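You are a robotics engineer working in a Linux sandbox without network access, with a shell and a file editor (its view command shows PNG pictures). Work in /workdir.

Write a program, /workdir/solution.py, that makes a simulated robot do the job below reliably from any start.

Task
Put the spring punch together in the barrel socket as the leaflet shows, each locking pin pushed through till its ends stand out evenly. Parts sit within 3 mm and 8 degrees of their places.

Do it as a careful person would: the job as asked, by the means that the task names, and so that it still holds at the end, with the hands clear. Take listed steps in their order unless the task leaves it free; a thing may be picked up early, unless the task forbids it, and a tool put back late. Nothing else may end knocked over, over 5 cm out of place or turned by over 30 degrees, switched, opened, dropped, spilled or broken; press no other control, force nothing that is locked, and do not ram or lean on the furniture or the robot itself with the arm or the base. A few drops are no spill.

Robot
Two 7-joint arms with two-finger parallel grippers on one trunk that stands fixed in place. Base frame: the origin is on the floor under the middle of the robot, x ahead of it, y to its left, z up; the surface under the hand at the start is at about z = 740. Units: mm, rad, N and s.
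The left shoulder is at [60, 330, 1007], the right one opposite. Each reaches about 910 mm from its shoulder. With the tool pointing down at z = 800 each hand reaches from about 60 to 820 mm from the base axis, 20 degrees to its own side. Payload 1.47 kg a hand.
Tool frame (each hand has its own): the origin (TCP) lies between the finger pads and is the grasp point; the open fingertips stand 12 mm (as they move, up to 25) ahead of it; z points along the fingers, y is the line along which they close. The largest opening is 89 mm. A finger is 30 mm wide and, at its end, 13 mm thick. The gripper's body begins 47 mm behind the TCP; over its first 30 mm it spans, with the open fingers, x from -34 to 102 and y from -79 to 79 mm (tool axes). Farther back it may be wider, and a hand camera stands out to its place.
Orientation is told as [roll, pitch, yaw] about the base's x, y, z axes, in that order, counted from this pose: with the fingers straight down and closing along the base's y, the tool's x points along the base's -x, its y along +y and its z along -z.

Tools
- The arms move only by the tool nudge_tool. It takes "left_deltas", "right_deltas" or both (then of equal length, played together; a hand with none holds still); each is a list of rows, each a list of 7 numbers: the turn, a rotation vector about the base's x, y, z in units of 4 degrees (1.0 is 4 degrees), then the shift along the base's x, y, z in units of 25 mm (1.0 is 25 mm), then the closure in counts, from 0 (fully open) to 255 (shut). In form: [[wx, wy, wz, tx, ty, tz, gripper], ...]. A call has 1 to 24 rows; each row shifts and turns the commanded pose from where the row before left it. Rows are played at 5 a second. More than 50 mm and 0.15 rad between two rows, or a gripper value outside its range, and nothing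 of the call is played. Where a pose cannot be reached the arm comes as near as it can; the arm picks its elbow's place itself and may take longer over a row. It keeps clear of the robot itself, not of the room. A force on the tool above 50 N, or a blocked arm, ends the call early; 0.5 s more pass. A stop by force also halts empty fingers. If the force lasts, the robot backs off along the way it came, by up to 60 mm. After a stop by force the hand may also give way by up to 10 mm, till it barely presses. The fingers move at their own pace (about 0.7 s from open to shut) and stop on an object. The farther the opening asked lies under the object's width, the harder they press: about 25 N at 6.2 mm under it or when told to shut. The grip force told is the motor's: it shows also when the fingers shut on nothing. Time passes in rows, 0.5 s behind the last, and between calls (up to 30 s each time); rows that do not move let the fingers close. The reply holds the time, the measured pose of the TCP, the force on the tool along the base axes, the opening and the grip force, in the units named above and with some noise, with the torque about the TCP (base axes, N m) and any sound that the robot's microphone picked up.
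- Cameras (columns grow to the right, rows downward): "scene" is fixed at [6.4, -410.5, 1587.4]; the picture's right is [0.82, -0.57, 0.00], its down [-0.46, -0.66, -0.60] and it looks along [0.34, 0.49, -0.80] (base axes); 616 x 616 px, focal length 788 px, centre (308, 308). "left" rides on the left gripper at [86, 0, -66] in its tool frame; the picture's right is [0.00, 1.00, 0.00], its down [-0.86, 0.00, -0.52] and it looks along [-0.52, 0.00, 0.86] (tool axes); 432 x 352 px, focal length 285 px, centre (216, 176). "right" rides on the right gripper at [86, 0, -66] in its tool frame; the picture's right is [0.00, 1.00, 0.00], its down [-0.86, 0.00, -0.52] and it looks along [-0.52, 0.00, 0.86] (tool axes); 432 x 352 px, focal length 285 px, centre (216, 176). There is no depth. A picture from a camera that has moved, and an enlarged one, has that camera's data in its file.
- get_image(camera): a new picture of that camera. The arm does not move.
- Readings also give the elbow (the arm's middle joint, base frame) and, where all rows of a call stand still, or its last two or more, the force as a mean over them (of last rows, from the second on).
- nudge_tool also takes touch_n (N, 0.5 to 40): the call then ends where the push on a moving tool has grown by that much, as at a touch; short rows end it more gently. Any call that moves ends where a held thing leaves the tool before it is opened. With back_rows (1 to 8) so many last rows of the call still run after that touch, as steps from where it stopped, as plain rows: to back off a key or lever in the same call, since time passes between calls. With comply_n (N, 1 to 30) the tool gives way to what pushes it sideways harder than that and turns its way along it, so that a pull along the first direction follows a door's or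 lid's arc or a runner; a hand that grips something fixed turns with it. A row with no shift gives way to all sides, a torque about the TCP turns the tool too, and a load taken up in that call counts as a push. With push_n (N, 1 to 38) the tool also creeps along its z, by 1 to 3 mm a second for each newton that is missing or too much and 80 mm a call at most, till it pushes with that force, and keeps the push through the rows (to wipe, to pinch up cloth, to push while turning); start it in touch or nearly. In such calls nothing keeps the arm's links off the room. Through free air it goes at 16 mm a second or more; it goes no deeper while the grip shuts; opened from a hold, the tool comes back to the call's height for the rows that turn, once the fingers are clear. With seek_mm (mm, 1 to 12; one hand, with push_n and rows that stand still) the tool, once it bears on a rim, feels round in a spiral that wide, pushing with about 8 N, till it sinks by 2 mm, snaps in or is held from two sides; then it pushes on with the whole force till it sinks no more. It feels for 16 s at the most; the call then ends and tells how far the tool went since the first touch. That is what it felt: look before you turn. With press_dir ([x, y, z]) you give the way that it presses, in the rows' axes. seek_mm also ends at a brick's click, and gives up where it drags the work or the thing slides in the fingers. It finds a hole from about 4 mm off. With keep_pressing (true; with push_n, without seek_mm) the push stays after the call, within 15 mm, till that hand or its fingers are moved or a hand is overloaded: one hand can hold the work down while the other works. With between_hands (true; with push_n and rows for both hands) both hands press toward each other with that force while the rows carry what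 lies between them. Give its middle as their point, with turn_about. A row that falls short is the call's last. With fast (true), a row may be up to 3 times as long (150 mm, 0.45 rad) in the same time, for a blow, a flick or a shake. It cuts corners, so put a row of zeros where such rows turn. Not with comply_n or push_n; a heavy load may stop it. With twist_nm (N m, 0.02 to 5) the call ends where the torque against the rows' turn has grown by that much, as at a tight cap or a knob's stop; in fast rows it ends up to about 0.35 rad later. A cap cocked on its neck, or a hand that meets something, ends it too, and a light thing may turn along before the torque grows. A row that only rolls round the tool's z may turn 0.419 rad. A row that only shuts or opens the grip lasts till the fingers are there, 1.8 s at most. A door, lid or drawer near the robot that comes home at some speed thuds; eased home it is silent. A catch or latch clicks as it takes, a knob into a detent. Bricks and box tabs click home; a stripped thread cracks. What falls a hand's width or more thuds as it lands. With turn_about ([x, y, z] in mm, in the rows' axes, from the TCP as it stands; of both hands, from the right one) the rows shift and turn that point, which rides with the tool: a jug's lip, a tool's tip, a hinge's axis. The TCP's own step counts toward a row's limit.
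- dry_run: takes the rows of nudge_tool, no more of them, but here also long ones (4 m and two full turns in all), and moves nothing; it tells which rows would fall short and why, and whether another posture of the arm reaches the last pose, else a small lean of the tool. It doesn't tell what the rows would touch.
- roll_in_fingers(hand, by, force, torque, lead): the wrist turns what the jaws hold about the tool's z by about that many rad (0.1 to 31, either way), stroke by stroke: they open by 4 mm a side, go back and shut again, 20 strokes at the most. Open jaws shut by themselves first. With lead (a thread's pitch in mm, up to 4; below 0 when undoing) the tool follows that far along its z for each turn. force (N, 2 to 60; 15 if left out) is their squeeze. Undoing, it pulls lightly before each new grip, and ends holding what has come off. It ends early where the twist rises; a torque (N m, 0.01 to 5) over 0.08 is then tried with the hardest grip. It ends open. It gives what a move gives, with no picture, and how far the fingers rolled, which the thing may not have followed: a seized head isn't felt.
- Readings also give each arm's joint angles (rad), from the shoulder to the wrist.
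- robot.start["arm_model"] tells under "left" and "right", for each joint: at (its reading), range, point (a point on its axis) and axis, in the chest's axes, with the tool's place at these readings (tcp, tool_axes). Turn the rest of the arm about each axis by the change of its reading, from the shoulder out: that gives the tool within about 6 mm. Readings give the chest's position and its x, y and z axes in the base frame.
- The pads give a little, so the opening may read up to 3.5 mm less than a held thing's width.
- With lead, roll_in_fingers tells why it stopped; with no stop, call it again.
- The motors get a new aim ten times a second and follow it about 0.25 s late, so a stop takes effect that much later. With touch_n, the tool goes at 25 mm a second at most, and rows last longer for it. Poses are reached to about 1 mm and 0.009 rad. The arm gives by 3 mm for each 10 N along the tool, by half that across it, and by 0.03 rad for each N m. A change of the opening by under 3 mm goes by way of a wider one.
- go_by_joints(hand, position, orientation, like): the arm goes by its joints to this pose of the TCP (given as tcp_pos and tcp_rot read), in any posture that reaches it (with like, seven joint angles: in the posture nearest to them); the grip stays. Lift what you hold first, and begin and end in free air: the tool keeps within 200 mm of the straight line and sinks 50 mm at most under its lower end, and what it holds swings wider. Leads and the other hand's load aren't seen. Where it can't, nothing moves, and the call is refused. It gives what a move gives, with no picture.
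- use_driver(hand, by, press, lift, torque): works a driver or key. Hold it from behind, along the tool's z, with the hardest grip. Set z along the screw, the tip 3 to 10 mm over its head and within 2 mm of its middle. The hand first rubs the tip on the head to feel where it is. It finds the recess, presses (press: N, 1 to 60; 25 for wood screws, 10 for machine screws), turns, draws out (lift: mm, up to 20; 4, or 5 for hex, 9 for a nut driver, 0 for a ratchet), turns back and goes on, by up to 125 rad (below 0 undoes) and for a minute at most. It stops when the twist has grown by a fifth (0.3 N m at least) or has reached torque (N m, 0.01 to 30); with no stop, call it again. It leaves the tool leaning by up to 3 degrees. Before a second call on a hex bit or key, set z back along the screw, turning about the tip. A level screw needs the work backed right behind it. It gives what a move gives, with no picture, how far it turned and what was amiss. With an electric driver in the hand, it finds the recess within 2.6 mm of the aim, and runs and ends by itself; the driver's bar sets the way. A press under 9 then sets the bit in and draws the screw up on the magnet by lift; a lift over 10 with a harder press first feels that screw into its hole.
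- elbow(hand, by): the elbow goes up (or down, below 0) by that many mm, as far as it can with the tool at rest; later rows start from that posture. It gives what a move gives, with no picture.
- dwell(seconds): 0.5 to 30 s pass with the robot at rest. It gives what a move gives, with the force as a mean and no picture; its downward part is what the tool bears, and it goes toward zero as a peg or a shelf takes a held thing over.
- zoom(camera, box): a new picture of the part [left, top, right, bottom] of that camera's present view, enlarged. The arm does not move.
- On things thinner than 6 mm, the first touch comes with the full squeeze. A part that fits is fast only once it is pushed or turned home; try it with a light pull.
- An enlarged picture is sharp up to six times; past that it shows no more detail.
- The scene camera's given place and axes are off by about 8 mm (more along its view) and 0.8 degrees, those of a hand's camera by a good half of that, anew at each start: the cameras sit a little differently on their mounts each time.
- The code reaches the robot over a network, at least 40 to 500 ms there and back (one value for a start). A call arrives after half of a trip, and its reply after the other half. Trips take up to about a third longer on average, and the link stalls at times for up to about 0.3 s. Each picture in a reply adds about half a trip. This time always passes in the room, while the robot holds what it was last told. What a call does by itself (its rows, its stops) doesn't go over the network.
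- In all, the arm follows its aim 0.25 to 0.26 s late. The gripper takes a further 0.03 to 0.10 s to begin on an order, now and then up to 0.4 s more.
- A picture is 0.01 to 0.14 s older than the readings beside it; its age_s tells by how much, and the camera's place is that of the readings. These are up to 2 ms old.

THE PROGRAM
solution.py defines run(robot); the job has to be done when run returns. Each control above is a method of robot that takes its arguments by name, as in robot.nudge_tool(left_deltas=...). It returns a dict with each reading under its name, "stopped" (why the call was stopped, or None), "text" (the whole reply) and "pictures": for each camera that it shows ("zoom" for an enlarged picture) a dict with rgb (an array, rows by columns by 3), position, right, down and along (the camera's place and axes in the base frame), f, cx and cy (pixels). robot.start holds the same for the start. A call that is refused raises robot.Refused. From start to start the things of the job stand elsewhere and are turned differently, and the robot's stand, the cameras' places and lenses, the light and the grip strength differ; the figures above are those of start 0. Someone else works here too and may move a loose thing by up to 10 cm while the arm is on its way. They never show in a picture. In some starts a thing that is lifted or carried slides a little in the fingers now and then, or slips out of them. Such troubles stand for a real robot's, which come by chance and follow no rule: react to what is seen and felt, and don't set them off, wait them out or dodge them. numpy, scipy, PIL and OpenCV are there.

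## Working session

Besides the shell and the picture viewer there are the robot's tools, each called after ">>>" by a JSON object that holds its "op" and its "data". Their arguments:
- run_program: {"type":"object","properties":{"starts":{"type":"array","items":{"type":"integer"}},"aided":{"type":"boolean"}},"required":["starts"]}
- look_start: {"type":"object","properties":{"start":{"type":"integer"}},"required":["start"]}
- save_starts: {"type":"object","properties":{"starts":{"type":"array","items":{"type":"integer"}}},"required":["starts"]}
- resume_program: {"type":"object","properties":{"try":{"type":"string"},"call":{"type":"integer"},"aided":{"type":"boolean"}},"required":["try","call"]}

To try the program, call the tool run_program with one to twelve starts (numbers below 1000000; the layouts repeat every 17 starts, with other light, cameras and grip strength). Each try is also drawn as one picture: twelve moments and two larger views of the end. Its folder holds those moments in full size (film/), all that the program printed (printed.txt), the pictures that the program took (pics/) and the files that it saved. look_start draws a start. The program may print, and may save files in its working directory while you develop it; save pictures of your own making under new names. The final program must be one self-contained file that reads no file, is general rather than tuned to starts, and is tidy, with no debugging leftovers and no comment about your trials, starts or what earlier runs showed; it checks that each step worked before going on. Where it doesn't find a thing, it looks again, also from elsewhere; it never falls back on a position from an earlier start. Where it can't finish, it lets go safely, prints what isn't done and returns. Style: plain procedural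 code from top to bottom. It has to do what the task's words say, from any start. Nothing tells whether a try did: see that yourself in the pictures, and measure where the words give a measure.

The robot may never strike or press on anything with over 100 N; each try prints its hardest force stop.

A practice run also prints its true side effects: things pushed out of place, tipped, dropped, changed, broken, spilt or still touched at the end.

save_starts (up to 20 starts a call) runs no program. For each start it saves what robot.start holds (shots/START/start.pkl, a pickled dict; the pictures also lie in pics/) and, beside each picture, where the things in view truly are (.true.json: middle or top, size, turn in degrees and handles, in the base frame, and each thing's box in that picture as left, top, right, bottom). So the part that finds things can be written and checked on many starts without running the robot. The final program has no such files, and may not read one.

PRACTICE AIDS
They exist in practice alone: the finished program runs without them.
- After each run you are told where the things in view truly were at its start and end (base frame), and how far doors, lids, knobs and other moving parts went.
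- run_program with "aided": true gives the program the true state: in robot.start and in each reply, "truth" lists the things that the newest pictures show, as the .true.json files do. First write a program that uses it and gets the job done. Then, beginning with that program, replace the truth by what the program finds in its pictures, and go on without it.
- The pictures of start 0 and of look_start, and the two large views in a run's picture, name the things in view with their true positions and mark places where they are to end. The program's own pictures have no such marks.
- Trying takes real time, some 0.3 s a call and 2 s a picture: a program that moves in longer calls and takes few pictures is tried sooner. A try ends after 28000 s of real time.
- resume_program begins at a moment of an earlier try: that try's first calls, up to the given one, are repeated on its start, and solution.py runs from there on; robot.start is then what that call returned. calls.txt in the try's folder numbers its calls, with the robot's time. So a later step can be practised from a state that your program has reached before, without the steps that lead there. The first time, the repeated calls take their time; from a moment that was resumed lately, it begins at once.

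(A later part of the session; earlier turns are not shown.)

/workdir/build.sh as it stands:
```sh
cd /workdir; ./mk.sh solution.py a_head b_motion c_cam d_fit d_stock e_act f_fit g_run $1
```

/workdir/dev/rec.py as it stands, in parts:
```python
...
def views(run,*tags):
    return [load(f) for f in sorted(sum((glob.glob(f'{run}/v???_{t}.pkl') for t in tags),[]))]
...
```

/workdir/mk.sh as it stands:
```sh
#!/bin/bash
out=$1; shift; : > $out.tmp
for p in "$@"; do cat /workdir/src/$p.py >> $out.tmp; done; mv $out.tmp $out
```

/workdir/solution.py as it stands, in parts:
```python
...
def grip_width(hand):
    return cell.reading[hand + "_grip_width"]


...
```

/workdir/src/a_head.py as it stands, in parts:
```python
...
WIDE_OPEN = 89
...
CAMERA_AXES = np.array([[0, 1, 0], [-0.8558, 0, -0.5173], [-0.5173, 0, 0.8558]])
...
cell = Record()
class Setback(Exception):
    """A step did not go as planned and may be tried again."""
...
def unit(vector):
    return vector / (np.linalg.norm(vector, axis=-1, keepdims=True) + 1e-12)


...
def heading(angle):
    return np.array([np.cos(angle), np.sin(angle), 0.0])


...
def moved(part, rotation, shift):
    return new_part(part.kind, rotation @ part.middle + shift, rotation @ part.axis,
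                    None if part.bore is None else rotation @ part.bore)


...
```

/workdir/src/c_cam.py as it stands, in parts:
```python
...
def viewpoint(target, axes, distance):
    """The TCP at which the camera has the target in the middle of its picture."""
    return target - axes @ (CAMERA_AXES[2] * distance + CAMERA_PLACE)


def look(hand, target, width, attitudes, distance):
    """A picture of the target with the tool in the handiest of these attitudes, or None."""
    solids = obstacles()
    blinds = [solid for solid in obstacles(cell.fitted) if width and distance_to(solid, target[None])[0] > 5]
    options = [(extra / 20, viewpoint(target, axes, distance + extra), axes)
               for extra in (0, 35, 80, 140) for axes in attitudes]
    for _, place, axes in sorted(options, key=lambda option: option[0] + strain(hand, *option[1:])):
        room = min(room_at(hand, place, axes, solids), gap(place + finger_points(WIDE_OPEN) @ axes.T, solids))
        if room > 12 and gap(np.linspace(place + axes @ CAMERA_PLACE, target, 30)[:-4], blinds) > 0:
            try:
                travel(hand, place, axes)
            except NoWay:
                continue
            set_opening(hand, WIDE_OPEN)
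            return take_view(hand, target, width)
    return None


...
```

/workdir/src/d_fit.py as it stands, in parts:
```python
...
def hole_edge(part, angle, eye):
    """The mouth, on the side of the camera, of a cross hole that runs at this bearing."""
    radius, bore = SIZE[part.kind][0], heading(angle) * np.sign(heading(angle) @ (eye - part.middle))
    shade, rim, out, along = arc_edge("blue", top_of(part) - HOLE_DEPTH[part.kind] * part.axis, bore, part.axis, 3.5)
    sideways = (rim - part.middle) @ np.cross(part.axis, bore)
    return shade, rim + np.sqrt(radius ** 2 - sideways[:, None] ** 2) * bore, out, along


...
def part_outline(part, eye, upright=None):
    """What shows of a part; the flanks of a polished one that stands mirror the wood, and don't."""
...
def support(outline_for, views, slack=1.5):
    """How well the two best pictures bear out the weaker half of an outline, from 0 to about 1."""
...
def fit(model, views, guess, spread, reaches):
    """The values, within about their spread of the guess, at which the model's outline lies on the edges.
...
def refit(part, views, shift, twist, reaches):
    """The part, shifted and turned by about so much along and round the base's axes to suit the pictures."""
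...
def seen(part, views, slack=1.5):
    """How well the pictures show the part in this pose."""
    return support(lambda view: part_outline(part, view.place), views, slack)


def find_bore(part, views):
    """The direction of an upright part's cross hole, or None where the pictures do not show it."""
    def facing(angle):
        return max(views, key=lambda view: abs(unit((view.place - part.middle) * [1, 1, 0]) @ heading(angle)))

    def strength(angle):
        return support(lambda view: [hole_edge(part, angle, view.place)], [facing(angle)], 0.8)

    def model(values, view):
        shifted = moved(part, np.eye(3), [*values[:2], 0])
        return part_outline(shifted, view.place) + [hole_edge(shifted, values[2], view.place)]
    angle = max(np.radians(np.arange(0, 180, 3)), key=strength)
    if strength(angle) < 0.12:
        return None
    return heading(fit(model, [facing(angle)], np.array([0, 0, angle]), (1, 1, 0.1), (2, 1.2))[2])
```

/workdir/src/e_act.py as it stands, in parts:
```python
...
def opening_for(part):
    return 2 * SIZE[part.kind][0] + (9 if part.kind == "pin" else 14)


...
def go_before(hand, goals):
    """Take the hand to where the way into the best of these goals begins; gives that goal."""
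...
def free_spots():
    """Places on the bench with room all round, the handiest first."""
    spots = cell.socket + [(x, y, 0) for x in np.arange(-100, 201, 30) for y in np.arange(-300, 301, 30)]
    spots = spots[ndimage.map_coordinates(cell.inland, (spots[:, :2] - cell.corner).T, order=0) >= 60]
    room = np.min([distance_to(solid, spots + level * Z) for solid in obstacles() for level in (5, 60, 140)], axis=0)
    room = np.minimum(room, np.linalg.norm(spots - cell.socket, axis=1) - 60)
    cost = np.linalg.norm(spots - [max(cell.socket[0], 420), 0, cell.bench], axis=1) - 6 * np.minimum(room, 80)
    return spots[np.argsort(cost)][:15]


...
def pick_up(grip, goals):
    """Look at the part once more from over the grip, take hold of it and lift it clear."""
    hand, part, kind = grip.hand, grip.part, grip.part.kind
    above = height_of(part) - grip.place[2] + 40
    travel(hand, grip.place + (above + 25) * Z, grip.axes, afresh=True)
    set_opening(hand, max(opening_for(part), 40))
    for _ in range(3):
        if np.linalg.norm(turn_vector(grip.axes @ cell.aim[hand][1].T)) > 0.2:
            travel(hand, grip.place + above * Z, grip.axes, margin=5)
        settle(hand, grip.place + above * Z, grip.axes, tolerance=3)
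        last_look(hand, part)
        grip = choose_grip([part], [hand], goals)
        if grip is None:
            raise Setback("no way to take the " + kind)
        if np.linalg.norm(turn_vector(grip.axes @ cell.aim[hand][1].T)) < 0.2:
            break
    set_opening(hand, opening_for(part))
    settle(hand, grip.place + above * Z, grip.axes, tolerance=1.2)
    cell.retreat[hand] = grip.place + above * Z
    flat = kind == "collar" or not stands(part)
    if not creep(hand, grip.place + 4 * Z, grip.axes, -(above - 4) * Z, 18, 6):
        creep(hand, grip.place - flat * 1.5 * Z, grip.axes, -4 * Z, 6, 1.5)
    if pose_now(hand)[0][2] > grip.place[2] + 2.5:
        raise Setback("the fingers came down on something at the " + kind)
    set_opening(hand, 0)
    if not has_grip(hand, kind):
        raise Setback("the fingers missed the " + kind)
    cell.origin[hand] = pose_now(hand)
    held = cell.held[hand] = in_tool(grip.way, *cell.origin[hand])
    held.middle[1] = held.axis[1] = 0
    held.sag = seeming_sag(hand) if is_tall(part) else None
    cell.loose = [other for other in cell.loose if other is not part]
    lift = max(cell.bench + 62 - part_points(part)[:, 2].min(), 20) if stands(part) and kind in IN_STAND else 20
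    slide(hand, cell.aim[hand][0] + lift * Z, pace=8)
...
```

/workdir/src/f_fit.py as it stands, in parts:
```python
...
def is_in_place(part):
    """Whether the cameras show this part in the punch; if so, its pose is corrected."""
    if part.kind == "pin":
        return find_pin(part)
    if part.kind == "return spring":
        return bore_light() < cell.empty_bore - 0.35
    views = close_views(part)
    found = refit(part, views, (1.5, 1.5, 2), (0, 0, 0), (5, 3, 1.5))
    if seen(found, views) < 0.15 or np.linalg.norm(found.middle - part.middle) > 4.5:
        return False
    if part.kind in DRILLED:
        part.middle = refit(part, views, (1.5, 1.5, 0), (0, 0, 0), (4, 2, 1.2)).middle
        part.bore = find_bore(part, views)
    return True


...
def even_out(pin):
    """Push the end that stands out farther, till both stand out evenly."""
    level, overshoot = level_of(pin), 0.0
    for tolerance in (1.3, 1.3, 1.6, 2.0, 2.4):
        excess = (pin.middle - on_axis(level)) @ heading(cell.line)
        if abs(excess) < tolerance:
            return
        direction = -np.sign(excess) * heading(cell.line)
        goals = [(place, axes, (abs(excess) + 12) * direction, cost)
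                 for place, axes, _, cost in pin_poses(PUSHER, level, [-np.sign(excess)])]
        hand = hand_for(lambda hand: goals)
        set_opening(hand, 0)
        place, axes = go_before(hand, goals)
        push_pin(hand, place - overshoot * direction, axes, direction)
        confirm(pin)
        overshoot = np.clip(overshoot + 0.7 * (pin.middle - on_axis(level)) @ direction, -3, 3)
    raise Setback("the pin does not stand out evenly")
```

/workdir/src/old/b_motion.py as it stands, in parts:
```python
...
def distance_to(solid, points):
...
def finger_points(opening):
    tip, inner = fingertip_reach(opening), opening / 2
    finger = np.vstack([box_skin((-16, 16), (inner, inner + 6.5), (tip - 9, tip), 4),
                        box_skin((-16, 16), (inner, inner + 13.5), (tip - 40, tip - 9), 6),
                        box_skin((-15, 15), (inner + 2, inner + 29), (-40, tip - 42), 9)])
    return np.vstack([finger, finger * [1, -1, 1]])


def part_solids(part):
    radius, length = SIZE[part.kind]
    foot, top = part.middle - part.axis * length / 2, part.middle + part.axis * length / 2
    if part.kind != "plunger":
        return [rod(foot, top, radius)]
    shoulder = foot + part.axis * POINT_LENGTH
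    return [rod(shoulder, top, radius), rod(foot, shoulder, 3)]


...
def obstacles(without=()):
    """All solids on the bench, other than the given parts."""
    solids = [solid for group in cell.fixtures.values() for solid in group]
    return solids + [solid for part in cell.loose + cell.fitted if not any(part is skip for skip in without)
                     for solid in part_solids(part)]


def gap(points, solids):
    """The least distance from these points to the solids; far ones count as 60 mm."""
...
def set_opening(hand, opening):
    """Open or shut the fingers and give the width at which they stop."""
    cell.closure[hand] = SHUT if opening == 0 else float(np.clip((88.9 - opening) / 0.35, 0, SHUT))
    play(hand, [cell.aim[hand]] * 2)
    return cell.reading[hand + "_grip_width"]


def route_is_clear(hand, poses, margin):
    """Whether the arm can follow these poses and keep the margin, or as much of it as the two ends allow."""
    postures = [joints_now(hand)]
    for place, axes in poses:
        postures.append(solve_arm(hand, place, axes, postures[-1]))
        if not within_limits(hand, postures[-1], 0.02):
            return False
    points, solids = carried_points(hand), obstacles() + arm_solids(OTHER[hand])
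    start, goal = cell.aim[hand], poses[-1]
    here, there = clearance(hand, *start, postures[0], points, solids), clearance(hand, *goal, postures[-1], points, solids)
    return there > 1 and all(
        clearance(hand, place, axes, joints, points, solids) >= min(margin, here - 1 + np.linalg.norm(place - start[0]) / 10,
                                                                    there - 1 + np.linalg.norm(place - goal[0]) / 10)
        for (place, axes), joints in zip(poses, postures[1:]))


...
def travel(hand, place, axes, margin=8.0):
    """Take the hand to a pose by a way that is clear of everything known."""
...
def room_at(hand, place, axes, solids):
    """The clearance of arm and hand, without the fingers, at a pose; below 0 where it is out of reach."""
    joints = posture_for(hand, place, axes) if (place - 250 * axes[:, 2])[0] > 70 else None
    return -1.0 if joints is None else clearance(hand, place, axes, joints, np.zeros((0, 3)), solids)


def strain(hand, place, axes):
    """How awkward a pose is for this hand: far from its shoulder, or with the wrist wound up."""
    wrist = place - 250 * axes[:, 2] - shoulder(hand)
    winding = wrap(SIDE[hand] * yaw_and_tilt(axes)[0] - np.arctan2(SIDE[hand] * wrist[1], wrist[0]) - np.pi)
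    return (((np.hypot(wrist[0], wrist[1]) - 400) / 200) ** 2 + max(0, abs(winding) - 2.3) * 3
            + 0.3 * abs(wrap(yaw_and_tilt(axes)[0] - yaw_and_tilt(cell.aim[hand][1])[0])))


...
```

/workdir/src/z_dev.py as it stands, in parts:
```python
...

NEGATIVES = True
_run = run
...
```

```bash
cd /workdir && python3 - <<'E'
import re
def sub(f,a,b,n=1):
    s=open(f).read(); assert s.count(a)>=1,(f,a); assert n!=1 or s.count(a)==1,(f,a,s.count(a)); open(f,'w').write(s.replace(a,b))
s=open('src/d_fit.py').read()
i=s.index('def find_bore')
s=s[:i]+'''def find_bore(part, views):
    """The direction of an upright part's cross hole, or None where the pictures do not show it."""
    tops = [refit(part, [view], (1.5, 1.5, 0), (0, 0, 0), (4, 2, 1.2)) for view in views]
    angles = np.radians(np.arange(0, 180, 3))
    facing = np.array([[abs(unit((view.place - part.middle) * [1, 1, 0]) @ heading(angle)) for angle in angles]
                       for view in views])
    strengths = [[support(lambda view: [hole_edge(top, angle, view.place)], [view], 0.8) for angle in angles]
                 for top, view in zip(tops, views)]
    weights = np.maximum(facing - 0.55, 0)
    scores = (weights * strengths).sum(axis=0) / (weights.sum(axis=0) + 0.02)
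    if scores.max() < 0.17:
        return None
    best = facing[:, scores.argmax()].argmax()

    def model(values, view):
        shifted = moved(tops[best], np.eye(3), [*values[:2], 0])
        return part_outline(shifted, view.place) + [hole_edge(shifted, values[2], view.place)]
    return heading(fit(model, [views[best]], np.array([0, 0, angles[scores.argmax()]]), (1, 1, 0.1), (2, 1.2))[2])


'''
open('src/d_fit.py','w').write(s)

sub('src/b_motion.py','''def part_solids(part):''','''FINGER_SWEEP = np.vstack([finger_points(opening) for opening in (0, 30, 60, WIDE_OPEN)])


def part_solids(part):''')
sub('src/b_motion.py','''def route_is_clear(''','''def make_fist(hand):
    """Shut the empty fingers, to push with them."""
    set_opening(hand, 0)
    if grip_width(hand) > 2:
        raise Setback("the fingers have shut on something")


def route_is_clear(''')
sub('src/c_cam.py','''def look(hand, target, width, attitudes, distance):
    """A picture of the target with the tool in the handiest of these attitudes, or None."""
    solids = obstacles()
    blinds = [solid for solid in obstacles(cell.fitted) if width and distance_to(solid, target[None])[0] > 5]
    options = [(extra / 20, viewpoint(target, axes, distance + extra), axes)
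               for extra in (0, 35, 80, 140) for axes in attitudes]
    for _, place, axes in sorted(options, key=lambda option: option[0] + strain(hand, *option[1:])):
        room = min(room_at(hand, place, axes, solids), gap(place + finger_points(WIDE_OPEN) @ axes.T, solids))
''','''def inland(places):
    """How far inside the edge of the bench these places lie."""
    return ndimage.map_coordinates(cell.inland, (places[:, :2] - cell.corner).T, order=0)


def floor_behind(target, axes):
    """Whether the camera would show the target against the floor, where grey things are hard to see."""
    ray = axes @ CAMERA_AXES[2]
    return inland(target[None] + ray * (cell.bench - target[2]) / ray[2])[0] < 10


def look(hand, target, width, attitudes, distance):
    """A picture of the target with the tool in the handiest of these attitudes, or None."""
    solids = obstacles()
    blinds = [solid for solid in obstacles(cell.fitted) if width and distance_to(solid, target[None])[0] > 5]
    options = [(extra / 20 + 1.5 * bool(width and floor_behind(target, axes)), viewpoint(target, axes, distance + extra),
                axes) for extra in (0, 35, 80, 140) for axes in attitudes]
    for _, place, axes in sorted(options, key=lambda option: option[0] + strain(hand, *option[1:])):
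        room = min(room_at(hand, place, axes, solids), gap(place + FINGER_SWEEP @ axes.T, solids))
''')
sub('src/e_act.py','''    spots = spots[ndimage.map_coordinates(cell.inland, (spots[:, :2] - cell.corner).T, order=0) >= 60]''','''    spots = spots[inland(spots) >= 60]''')
sub('src/e_act.py','''    travel(hand, grip.place + (above + 25) * Z, grip.axes, afresh=True)
    set_opening(hand, max(opening_for(part), 40))
''','''    set_opening(hand, max(opening_for(part), 40))
    travel(hand, grip.place + (above + 25) * Z, grip.axes, afresh=True)
''')
sub('src/f_fit.py','''    set_opening(hand, 0)
    way = ((place''','''    make_fist(hand)
    way = ((place''')
sub('src/f_fit.py','''        set_opening(hand, 0)
        place, axes = go_before(hand, goals)''','''        make_fist(hand)
        place, axes = go_before(hand, goals)''')
sub('src/f_fit.py','(1.3, 1.3, 1.6, 2.0, 2.4)','(1.5, 1.5, 1.7, 2.0, 2.4)')
sub('src/f_fit.py','if seen(found, views) < 0.15 or','if seen(found, views) < 0.12 or')
E
cat dev/fake.py; grep -n "overview\|cell.corner" src/d_stock.py
```

```text
"""kinematic stand-in of the robot for planner tests: ./py dev/fake.py layouts   (perception is stubbed by the truth)"""
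import sys,pickle,json,glob,os,numpy as np,time,cv2
sys.path.insert(0,'/workdir/dev'); from lay import things
np.set_printoptions(precision=1,suppress=True,linewidth=200)
PARTS='a_head b_motion c_cam d_fit d_stock e_act f_fit g_run'.split()
NAMES = {"drilled barrel": "barrel", "return spring": "return spring", "pointed plunger": "plunger","locking pin": "pin", "outer spring": "outer spring", "brass collar": "collar"}
def simulate(n,edit=None,verbose=False,prefit=0):
    os.chdir('/workdir'); G={}
    for p in PARTS: exec(compile(open(f'/workdir/src/{p}.py').read(),f'/workdir/src/{p}.py','exec'),G)
    g=type('g',(),{k:staticmethod(v) if callable(v) else v for k,v in G.items() if k[0]!='_'}); cell=G['cell']; Z=g.Z
    d=pickle.load(open(f'shots/{n}/start.pkl','rb')); d['arm_model']=eval(open('runs/002_start1/printed.txt').read().split('\n')[1])
    T=[t for t in things(n) if abs(t['centre'][1])<480]; W=[]
    for t in T:
        if t['name'] in NAMES:
            kind=NAMES[t['name']]; yaw,tilt=np.radians([t['yaw'],t['tilt']])
            axis=g.heading(yaw) if kind=='pin' else g.heading(yaw-np.pi/2)*np.sin(tilt)+Z*np.cos(tilt)
            if kind=='collar' and t['tilt']>8: axis=g.heading(np.radians(-68))*np.sin(tilt)+Z*np.cos(tilt)
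            p=g.grounded.__call__ if 0 else g.new_part(kind,np.array(t['centre'],float),axis,g.heading(yaw) if kind in g.DRILLED and tilt<.5 else None)
            if not any(q.kind==kind and np.linalg.norm(q.middle-p.middle)<3 for q in W): W.append(p)
    c=np.array([t for t in T if t['name']=='pin rest'][0]['centre'],float); socket=np.array([c[0]-9.7,c[1]+150.4,740])
    if edit: edit(g,W,socket)
    count=dict(calls=0,pics=0,nolook=0)
    class R:
        class Refused(Exception): pass
        start=d
        def __init__(s): s.r={k:v for k,v in d.items() if k!='pictures'}; s.r['text']=''; s.cmd={}; s.hold={}
        def pic(s,key):
            count['pics']+=1; return {'pictures':{key:dict(rgb=np.zeros((2,2,3),np.uint8),f=285,cx=216,cy=176)}}
        def get_image(s,camera): return s.pic(camera)
        def zoom(s,camera,box): assert 0<=box[0]<box[2]<=432 and 0<=box[1]<box[3]<=352,box; return s.pic('zoom')
        def dwell(s,seconds): s.r['time_s']+=seconds+.3; count['calls']+=1; return dict(s.r)
        def go_by_joints(s,hand,position,orientation,like):
            s.r[hand+'_joint angles']=like; s.cmd.pop(hand,None); s.r['time_s']+=3; count['calls']+=1; return dict(s.r)
        def nudge_tool(s,**kw):
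            count['calls']+=1
            h='left' if 'left_deltas' in kw else 'right'; q=np.array(s.r[h+'_joint angles'])
            if h not in s.cmd: s.cmd[h]=G['arm_chain'](h,q)[2:]
            p,A=s.cmd[h]; stop=None
            for row in kw[h+'_deltas']:
                assert np.linalg.norm(row[:3])*np.radians(4)<=.15 and np.linalg.norm(row[3:6])<=2,row
                if 'touch_n' in kw and h in s.hold and row[5]<0:
                    low=g.part_points(g.moved(s.hold[h][1],A,p))[:,2].min()
                    if low+row[5]*25<740: row=list(row); row[5]=(740-low)/25; stop='as much as was asked'
                p=p+np.array(row[3:6])*25; A=G['turn'](np.array(row[:3])*np.radians(4))@A
                q2=G['solve_arm'](h,p,A,q)
                if not G['within_limits'](h,q2,0): print('  FAKE: short',h,p,q2)
                if q2 is not None: q=q2
                s.r['time_s']+=.2
                if stop: break
            s.r['time_s']+=.9
            s.cmd[h]=(p,A); s.r[h+'_joint angles']=q.tolist(); w=max(0,88.9-.35*row[6])
            if row[6]<255:
                if h in s.hold:
                    t=s.hold.pop(h)[0]; u=g.grounded(t,8); t.middle,t.axis=u.middle,u.axis
                    if g.is_tall(t) and t.bore is None: t.bore=g.heading(1.)
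            elif h not in s.hold and s.r[h+'_grip_width']>1:
                for t in sorted(W,key=lambda t:-g.SIZE[t.kind][0]):
                    k=g.in_tool(t,p,A)
                    if min(g.distance_to(so,np.array([[x,0,z] for x in(-15,-12,0,12) for z in (15,22,24)])).min() for so in g.part_solids(k))<1:
                        s.hold[h]=(t,k); break
            if h in s.hold:
                t,k=s.hold[h]; w=2*g.SIZE[k.kind][0]; u=g.moved(k,A,p); t.middle,t.axis,t.bore=u.middle,u.axis,u.bore
            s.r[h+'_grip_width']=w; s.r['stopped']=stop
            return dict(s.r)
    def nearest(part): return min((q for q in W if q.kind==part.kind),key=lambda q:np.linalg.norm(q.middle-part.middle))
    def take_stock(views):
        cell.inland=np.maximum(0,np.arange(g.PLAN_SIZE[0])+cell.corner[0]-(socket[0]-105))[:,None]*np.ones(g.PLAN_SIZE[1])
        for t in T:
            c=np.array([*t['centre'][:2],740.]); a=g.heading(np.radians(t['yaw']))
            if t['name']=='pin rest': a=np.cross(Z,a); cell.fixtures['rest']=[g.block_on(c,a,g.REST),g.block_on(c,a,(72,18,24))]
            if t['name']=='plunger stand': cell.fixtures['stand']=[g.block_on(c,a,g.STAND),g.block_on(c+60*a,a,(56,64,50))]
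            if t['name']=='leaflet':
                foot=c-96*np.cross(Z,a); up=134*np.cross(Z,a)+265*Z; axes=np.column_stack([a,np.cross(g.unit(up),a),g.unit(up)])
                cell.fixtures['leaflet']=[g.box(foot+up/2+40*axes[:,1],axes,(430,84,np.linalg.norm(up)+10))]
        cell.loose=[g.grounded(g.new_part(p.kind,p.middle.copy(),p.axis),3) for p in W if np.linalg.norm((p.middle-socket)[:2])>12]
        if verbose: print('  views',len(views))
        return True
    def examine(part):
        if not part.examined:
            if len(G['close_views'](part))<3: print('  few views',part.kind)
            q=nearest(part); part.bore=q.bore if g.is_tall(part) else None; part.examined=True
    def is_in_place(part):
        q=nearest(part)
        if part.kind=='pin':
            if len(G['look_round'](g.on_axis(g.level_of(part)),95,[[g.tool_axes(cell.line+s)] for s in(-np.pi/2,np.pi/2)],190))<2: print('  few pin views')
            if np.linalg.norm((q.middle-socket)[:2])<14 and q.middle[2]>800 and abs(q.middle[2]-part.middle[2])<5:
                e=getattr(q,'e',3.); q.e=0; part.middle=g.on_axis(g.level_of(part))+e*g.Y; return True
            return False
        if part.kind!='return spring' and len(G['close_views'](part))<3: print('  few views fitted',part.kind)
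        part.bore=q.bore
        return np.linalg.norm((q.middle-socket)[:2])<5
    def calibrate(views,give,reaches):
        if verbose or give==4 and len(views)<8: print('  cal views',len(views))
        return 1
    G.update(develop=lambda v:v,take_stock=take_stock,examine=examine,is_in_place=is_in_place,calibrate=calibrate,find_bench=lambda v:0,
             find_fixture=lambda views,*a:(socket,g.Y),last_look=lambda h,p:G['take_view'](h,*g.aim_at(p)),seeming_sag=lambda h:0,
             bore_light=lambda:len(G['look_round'](g.on_axis(80),60,[[g.tool_axes(y,g.CAMERA_LEAN) for y in g.YAWS[::6]]],150)))
    def spy(name,f):
        inner=G[name]
        def outer(*a,**k): r=inner(*a,**k); f(r,*a); return r
        G[name]=outer
    spy('overview',lambda r,m:len(r)<12 and print('  overview',len(r)))
    if verbose: spy('pick_up',lambda r,grip,goals:print('  picked',grip.hand,grip.part.kind,cell.held[grip.hand].middle,cell.held[grip.hand].axis))
    spy('set_down',lambda r,*a:print('  set down',cell.loose[-1].kind,cell.loose[-1].middle-socket))
    inner_persist=G['persist']
    def persist(task,*a):
        def w(*a,again):
            try: task(*a,again=again)
            except g.Setback as e:
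                import traceback; print('   ',' < '.join(f.name for f in traceback.extract_tb(e.__traceback__)[::-1]),[ (h,g.pose_now(h)[0],np.degrees(g.yaw_and_tilt(g.pose_now(h)[1])[0]).round(),np.array(g.joints_now(h))) for h in g.HANDS if not g.is_parked(h)]); raise
        return inner_persist(w,*a)
    G['persist']=persist
    t=time.time(); r=R(); print('#### layout',n); G['run'](r); print('  cpu',round(time.time()-t),'t',round(r.r['time_s']),count,flush=True)
    return G
if __name__=='__main__':
    for n in map(int,sys.argv[1:]): simulate(n,verbose=len(sys.argv)==2)
3:# The plan of the bench has a pixel to the mm; its corner lies so from the middle of the overview.
12:        onto = lens @ view.axes @ np.column_stack([Y, X, [*cell.corner, cell.bench + level] - view.place])
42:    return [(np.array([*(cell.corner + peak), cell.bench + level]), bearings[scores[:, peak[0], peak[1]].argmax()])
184:def overview(middle):
185:    """Pictures straight down on the bench round this place; each overview is taken from somewhere else."""
186:    cell.corner = middle[:2] + PLAN_CORNER
187:    middle = middle + 35 * heading(2.4 * cell.overviews) * (cell.overviews > 0)
188:    cell.overviews += 1
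198:    """Take stock anew, with a second overview if a part is missing from the first."""
199:    views = overview(cell.socket)
201:        take_stock(views + overview(cell.socket))
218:    """Look the bench over till the socket is found; gives an overview that has it in the middle."""
221:        views = overview(middle)
252:        take_stock(far + overview(cell.socket))
```

```bash
cd /workdir && sed -i 's/^NEGATIVES = True/NEGATIVES = False/' src/z_dev.py && (./py dev/fake.py 0 1 2 3 4 5 6 7 8 > /tmp/f1.txt 2>&1 &  ./py dev/fake.py 9 10 11 12 13 14 15 16 > /tmp/f2.txt 2>&1; wait); cat /tmp/f1.txt /tmp/f2.txt; ./py dev/bore.py | tail -7
```

```text
#### layout 0
The punch is assembled.
  cpu 8 t 714 {'calls': 427, 'pics': 80, 'nolook': 0}
#### layout 1
  cal views 7
  set down pin [110. 120.   3.]
The punch is assembled.
  cpu 11 t 768 {'calls': 453, 'pics': 83, 'nolook': 0}
#### layout 2
  set down barrel [140.  120.   12.5]
  set down barrel [140.  120.   42.5]
The punch is assembled.
  cpu 10 t 836 {'calls': 490, 'pics': 88, 'nolook': 0}
#### layout 3
  cal views 7
  set down pin [200. 210.   3.]
The punch is assembled.
  cpu 9 t 780 {'calls': 458, 'pics': 82, 'nolook': 0}
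#### layout 4
  cal views 7
The punch is assembled.
  cpu 8 t 744 {'calls': 429, 'pics': 78, 'nolook': 0}
#### layout 5
  set down collar [140.  -0.   4.]
  set down pin [ 20. 270.   3.]
  set down pin [140.   0.   3.]
The punch is assembled.
  cpu 10 t 855 {'calls': 509, 'pics': 92, 'nolook': 0}
#### layout 6
  cal views 7
  set down barrel [200.  210.   42.5]
  set down pin [80.  90.1  3. ]
The punch is assembled.
  cpu 11 t 825 {'calls': 488, 'pics': 87, 'nolook': 0}
#### layout 7
  cal views 7
  set down pin [200. 180.   3.]
The punch is assembled.
  cpu 7 t 762 {'calls': 452, 'pics': 82, 'nolook': 0}
#### layout 8
  cal views 7
The punch is assembled.
  cpu 8 t 712 {'calls': 425, 'pics': 78, 'nolook': 0}
#### layout 9
The punch is assembled.
  cpu 8 t 731 {'calls': 429, 'pics': 80, 'nolook': 0}
#### layout 10
  cal views 7
The punch is assembled.
  cpu 7 t 728 {'calls': 427, 'pics': 78, 'nolook': 0}
#### layout 11
The punch is assembled.
  cpu 6 t 719 {'calls': 427, 'pics': 79, 'nolook': 0}
#### layout 12
  set down pin [-10. 210.   3.]
The punch is assembled.
  cpu 8 t 790 {'calls': 461, 'pics': 83, 'nolook': 0}
#### layout 13
The punch is assembled.
  cpu 11 t 716 {'calls': 427, 'pics': 79, 'nolook': 0}
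#### layout 14
  cal views 7
  set down collar [140. -30.   4.]
  few views collar
The punch is assembled.
  cpu 11 t 832 {'calls': 482, 'pics': 92, 'nolook': 0}
#### layout 15
  set down pin [170. 210.   3.]
The punch is assembled.
  cpu 8 t 762 {'calls': 455, 'pics': 84, 'nolook': 0}
#### layout 16
The punch is assembled.
  cpu 7 t 738 {'calls': 438, 'pics': 80, 'nolook': 0}
runs/020_start125/v062_isinplace.pkl plunger 3 1.2
runs/020_start133/v045_examine.pkl barrel 3 -1.5
runs/020_start133/v052_isinplace.pkl barrel 3 -1.1
runs/020_start133/v061_examine.pkl plunger 3 -2.3
runs/020_start133/v068_isinplace.pkl plunger 3 -1.6
runs/020_start133/v071_isinplace.pkl plunger 3 -2.7
runs/020_start133/v074_isinplace.pkl plunger 3 -3.7
```

```bash
cd /workdir && ./build.sh z_dev && python3 -m py_compile solution.py
```

```text
(no output)
```

>>> {"op": "run_program", "data": {"starts": [137,139,140,141,143,144,145,146,147,148,149,151], "aided": true}}

```text
start 137: the simulator could not run this start; take another

start 139: the simulator could not run this start; take another

start 140: the program ran to its end; ended at 996 s after 531 calls; force stops 0; side effects: none; picture: runs/021_start140/film.png
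truly, at the start (base frame, mm): drilled barrel middle [247.0, -54.0, 782.0], turned -76.0 degrees; return spring middle [280.0, 147.0, 768.0], turned -80.0 degrees; pointed plunger middle [290.0, 90.0, 816.0], turned -80.0 degrees; locking pin middle [280.0, -280.0, 743.0], turned -154.0 degrees; outer spring middle [461.0, 262.0, 759.0], turned 112.0 degrees; brass collar middle [229.0, -135.0, 744.0], turned 99.0 degrees; locking pin middle [224.0, -162.0, 743.0], turned 151.0 degrees; plunger stand middle [280.0, 149.0, 765.0], turned -80.0 degrees; leaflet middle [506.0, -61.0, 873.0], turned -89.0 degrees; pin rest middle [327.0, -160.0, 752.0], turned -90.0 degrees
truly, at the end (base frame, mm): drilled barrel middle [317.0, -10.0, 792.0], turned 89.0 degrees; return spring middle [317.0, -10.0, 778.0], turned -90.0 degrees; pointed plunger middle [317.0, -10.0, 828.0], turned -91.0 degrees; locking pin middle [318.0, -9.0, 885.0], turned 89.0 degrees; outer spring middle [317.0, -10.0, 854.0], turned 111.0 degrees; brass collar middle [317.0, -10.0, 877.0], turned 100.0 degrees; locking pin middle [317.0, -10.0, 822.0], turned -90.0 degrees; scrap tray middle [442.0, -550.0, 754.0], turned -90.0 degrees; leaflet middle [641.0, -750.0, 873.0], turned -90.0 degrees
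The punch is assembled.

start 141: the program ran to its end; ended at 1270 s after 723 calls; force stops 0; side effects: none; picture: runs/021_start141/film.png
truly, at the start (base frame, mm): drilled barrel middle [271.0, 49.0, 782.0], turned 78.0 degrees; return spring middle [429.0, 77.0, 768.0], turned -110.0 degrees; pointed plunger middle [409.0, 22.0, 816.0], turned -110.0 degrees; locking pin middle [260.0, -370.0, 743.0], turned 33.0 degrees; outer spring middle [315.0, 20.0, 759.0], turned -83.0 degrees; brass collar middle [295.0, -28.0, 744.0], turned -14.0 degrees; locking pin middle [250.0, -91.0, 743.0], turned -34.0 degrees; plunger stand middle [430.0, 79.0, 765.0], turned -110.0 degrees; pin rest middle [327.0, -260.0, 752.0], turned -90.0 degrees; leaflet middle [654.0, -77.0, 873.0], turned -103.0 degrees
truly, at the end (base frame, mm): drilled barrel middle [317.0, -110.0, 792.0], turned 90.0 degrees; return spring middle [317.0, -111.0, 778.0], turned -90.0 degrees; pointed plunger middle [317.0, -110.0, 828.0], turned -90.0 degrees; locking pin middle [317.0, -110.0, 885.0], turned 90.0 degrees; outer spring middle [317.0, -110.0, 854.0], turned -75.0 degrees; brass collar middle [317.0, -110.0, 877.0], turned -13.0 degrees; locking pin middle [317.0, -111.0, 822.0], turned -90.0 degrees; scrap tray middle [442.0, -650.0, 754.0], turned -90.0 degrees
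Setback: the collar is no longer where it was
The punch is assembled.

start 143: the simulator could not run this start; take another

start 144: the program ran to its end; ended at 1155 s after 651 calls; force stops 0; side effects: none; picture: runs/021_start144/film.png
truly, at the start (base frame, mm): drilled barrel middle [501.0, 97.0, 782.0], turned -69.0 degrees; return spring middle [362.0, 110.0, 768.0], turned -91.0 degrees; pointed plunger middle [361.0, 52.0, 816.0], turned -91.0 degrees; locking pin middle [279.0, 74.0, 743.0], turned -112.0 degrees; outer spring middle [374.0, -181.0, 759.0], turned 3.0 degrees; brass collar middle [320.0, -189.0, 744.0], turned -18.0 degrees; locking pin middle [233.0, -101.0, 743.0], turned -30.0 degrees; leaflet middle [611.0, -239.0, 873.0], turned -82.0 degrees; pin rest middle [327.0, -260.0, 752.0], turned -90.0 degrees; plunger stand middle [362.0, 112.0, 765.0], turned -91.0 degrees
truly, at the end (base frame, mm): drilled barrel middle [317.0, -110.0, 792.0], turned -90.0 degrees; pointed plunger middle [317.0, -110.0, 828.0], turned -91.0 degrees; locking pin middle [317.0, -110.0, 822.0], turned -91.0 degrees; outer spring middle [317.0, -110.0, 854.0], turned 1.0 degrees; brass collar middle [317.0, -110.0, 877.0], turned -19.0 degrees; locking pin middle [317.0, -111.0, 885.0], turned -91.0 degrees; scrap tray middle [442.0, -650.0, 754.0], turned -90.0 degrees
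Setback: the fingers came down on something at the pin
The punch is assembled.

start 145: the program ran to its end; ended at 943 s after 567 calls; force stops 0; side effects: none; picture: runs/021_start145/film.png
truly, at the start (base frame, mm): drilled barrel middle [267.0, 147.0, 782.0], turned 180.0 degrees; return spring middle [342.0, 40.0, 768.0], turned -91.0 degrees; pointed plunger middle [341.0, -18.0, 816.0], turned -91.0 degrees; locking pin middle [411.0, -304.0, 743.0], turned 141.0 degrees; outer spring middle [450.0, 36.0, 759.0], turned 124.0 degrees; brass collar middle [255.0, -8.0, 744.0], turned 26.0 degrees; locking pin middle [222.0, -155.0, 743.0], turned 140.0 degrees; pin rest middle [327.0, -260.0, 752.0], turned -90.0 degrees; plunger stand middle [342.0, 42.0, 765.0], turned -91.0 degrees; leaflet middle [615.0, -23.0, 873.0], turned -91.0 degrees
truly, at the end (base frame, mm): drilled barrel middle [317.0, -110.0, 792.0], turned 90.0 degrees; return spring middle [317.0, -111.0, 778.0], turned -90.0 degrees; pointed plunger middle [317.0, -110.0, 828.0], turned -90.0 degrees; locking pin middle [317.0, -111.0, 885.0], turned 90.0 degrees; outer spring middle [317.0, -110.0, 854.0], turned 127.0 degrees; brass collar middle [317.0, -110.0, 877.0], turned 25.0 degrees; locking pin middle [317.0, -111.0, 822.0], turned 91.0 degrees; scrap tray middle [442.0, -650.0, 754.0], turned -90.0 degrees
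The punch is assembled.

start 146: the simulator could not run this start; take another

start 147: the simulator could not run this start; take another

start 148: the program ran to its end; ended at 974 s after 574 calls; force stops 0; side effects: none; picture: runs/021_start148/film.png
truly, at the start (base frame, mm): drilled barrel middle [447.0, -49.0, 782.0], turned 171.0 degrees; return spring middle [390.0, 124.0, 768.0], turned -119.0 degrees; pointed plunger middle [361.0, 73.0, 816.0], turned -119.0 degrees; locking pin middle [425.0, -245.0, 743.0], turned -1.0 degrees; outer spring middle [244.0, 130.0, 759.0], turned 151.0 degrees; brass collar middle [427.0, -161.0, 744.0], turned -44.0 degrees; locking pin middle [260.0, -74.0, 743.0], turned -115.0 degrees; leaflet middle [589.0, 86.0, 873.0], turned -87.0 degrees; pin rest middle [327.0, -160.0, 752.0], turned -90.0 degrees; plunger stand middle [391.0, 126.0, 765.0], turned -119.0 degrees
truly, at the end (base frame, mm): drilled barrel middle [317.0, -10.0, 792.0], turned 91.0 degrees; return spring middle [317.0, -10.0, 778.0], turned -119.0 degrees; pointed plunger middle [317.0, -10.0, 828.0], turned -90.0 degrees; locking pin middle [318.0, -10.0, 885.0], turned 90.0 degrees; outer spring middle [317.0, -9.0, 854.0], turned 161.0 degrees; brass collar middle [317.0, -9.0, 877.0], turned -45.0 degrees; locking pin middle [317.0, -10.0, 822.0], turned -90.0 degrees; scrap tray middle [442.0, -550.0, 754.0], turned -90.0 degrees; leaflet middle [641.0, -750.0, 873.0], turned -90.0 degrees
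The punch is assembled.

start 149: the program ran to its end; ended at 966 s after 584 calls; force stops 0; side effects: none; picture: runs/021_start149/film.png
truly, at the start (base frame, mm): drilled barrel middle [465.0, 49.0, 782.0], turned -86.0 degrees; return spring middle [364.0, 225.0, 768.0], turned -108.0 degrees; pointed plunger middle [347.0, 169.0, 816.0], turned -108.0 degrees; locking pin middle [298.0, 79.0, 743.0], turned 155.0 degrees; outer spring middle [428.0, -10.0, 759.0], turned 62.0 degrees; brass collar middle [369.0, 85.0, 744.0], turned -155.0 degrees; locking pin middle [301.0, -232.0, 743.0], turned -163.0 degrees; plunger stand middle [365.0, 227.0, 765.0], turned -108.0 degrees; pin rest middle [377.0, -160.0, 752.0], turned -90.0 degrees; leaflet middle [671.0, 45.0, 873.0], turned -77.0 degrees; scrap tray middle [492.0, -550.0, 754.0], turned -90.0 degrees
truly, at the end (base frame, mm): drilled barrel middle [367.0, -10.0, 792.0], turned -89.0 degrees; return spring middle [367.0, -10.0, 778.0], turned -119.0 degrees; pointed plunger middle [367.0, -10.0, 828.0], turned -90.0 degrees; locking pin middle [367.0, -10.0, 822.0], turned 90.0 degrees; outer spring middle [367.0, -10.0, 854.0], turned 45.0 degrees; brass collar middle [367.0, -10.0, 877.0], turned -156.0 degrees; locking pin middle [367.0, -11.0, 885.0], turned 90.0 degrees; scrap tray middle [492.0, -550.0, 754.0], turned -90.0 degrees
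The punch is assembled.

start 151: the simulator could not run this start; take another
```

```bash
cd /workdir; ls -d runs/021*; for d in runs/021*; do echo $d $(ls $d | wc -l) $(tail -1 $d/log.txt 2>/dev/null); done; df -h /workdir | tail -1; grep -h -B6 -A3 SETBACK runs/021*/log.txt | cut -c1-220
```

```text
runs/021_start137
runs/021_start139
runs/021_start140
runs/021_start141
runs/021_start143
runs/021_start144
runs/021_start145
runs/021_start146
runs/021_start147
runs/021_start148
runs/021_start149
runs/021_start151
runs/021_start137 34 [96 t141 v28] stock barrel at [411.5 240.4 782.5] err [-0.5 0.4 0.5] tilt 0/0 0.57
runs/021_start139 33 [93 t160 v27] calibrate 15 0.76 [ 317.2 -109.9 740. ] 89.80 [ 7. 4.6 -5.9 -1.9 -7. 4.4] [ 7. 2. -3.6 -0.4 0.8 6.4]
runs/021_start140 100 [531 t996 v82] end cpu 99
runs/021_start141 129 [723 t1270 v108] end cpu 119
runs/021_start143 33 [93 t150 v27] calibrate 15 0.83 [317. -59.8 740. ] 89.97 [-1.2 -0.8 2.1 -2.1 5.2 2.3] [ 0.3 -1.4 1.4 4.3 -3.3 2.7]
runs/021_start144 122 [651 t1155 v102] end cpu 106
runs/021_start145 101 [567 t943 v83] end cpu 100
runs/021_start146 34 [93 t150 v27] == do_step barrel cpu 43
runs/021_start147 35 [99 t168 v29] stock pin at [ 370.4 -345.2 743. ] err [ 0.4 -2.2 0. ] tilt 90/0 yaw err 0.3 0.64
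runs/021_start148 104 [574 t974 v85] end cpu 103
runs/021_start149 100 [584 t966 v82] end cpu 102
runs/021_start151 21 [45 t58 v12] stock done True 12 ['robot', 'socket', 'unseen', 'leaflet', 'rest', 'stand'] cpu 22
/dev/vda        252G  3.3G   78G   5% /
[96 t163 v28]    stock return spring at [428.2  76.8 768. ] err [-0.8 -0.2  0. ] tilt 0/0 0.48
[96 t163 v28]   stock done True 12 ['robot', 'socket', 'unseen', 'leaflet', 'rest', 'stand'] cpu 90
[96 t163 v28] == make_room  cpu 90
[105 t201 v31]    examine collar at [294.7 -28.8 744. ] err [-0.3 -0.8  0. ] tilt 0/0 0.92
[105 t201 v31]    examine collar at [294.7 -28.8 744. ] err [-0.3 -0.8  0. ] tilt 0/0 0.92
[114 t216 v32]    last_look FAILED collar at [294.7 -28.8 744. ] err [ 36.7 -45.8   0. ] tilt 0/0 [0.92] 0.0
[114 t216 v32] SETBACK the collar is no longer where it was | last_look < pick_up < move_aside < make_room
[117 t226 v32] == make_room again cpu 93
[158 t287 v44]    stock barrel at [270.8  48.7 782.5] err [-0.2 -0.3  0.5] tilt 0/0 0.65
[158 t287 v44]    stock plunger at [408.7  22.2 816. ] err [-0.3  0.2  0. ] tilt 0/0 0.69
--
[288 t495 v53]   in place True plunger at [ 316.5 -110.1  828. ] err [-0.5  0.9  0. ] tilt 0/0 bore err -2.3 0.77 [0.01] off axis [-0.9  0.2  0. ]
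[288 t495 v53] == do_step pin  cpu 84
[297 t513 v56]    examine pin at [ 232.9 -101.3  743. ] err [-0.1 -0.3  0. ] tilt 90/0 yaw err -0.3 0.59
[306 t530 v59]    examine pin at [278.6  74.8 743. ] err [-0.4  0.8  0. ] tilt 90/0 yaw err 0.4 0.68
[316 t548 v60]    last look left pin at [278.3  74.8 743. ] err [-0.7  0.8  0. ] tilt 90/0 yaw err -0.3 0.53
[323 t559 v60]     touch short by [ 0.5  0.4 -5. ] [-0.3, 0.1, -0.2] None
[323 t559 v60] SETBACK the fingers came down on something at the pin | pick_up < take < fit_pin < do_step
[327 t568 v60] == do_step pin again cpu 85
[335 t584 v62]   in place False pin at [ 317.4 -110.2  822. ] err [84.4 -9.2 79. ] tilt 90/0 yaw err -60.2 0.68 [0.0] off axis [0. 0. 0.]
[378 t652 v74]    stock collar at [ 321.3 -189.8  744. ] err [ 1.3 -0.8  0. ] tilt 0/0 0.65
```

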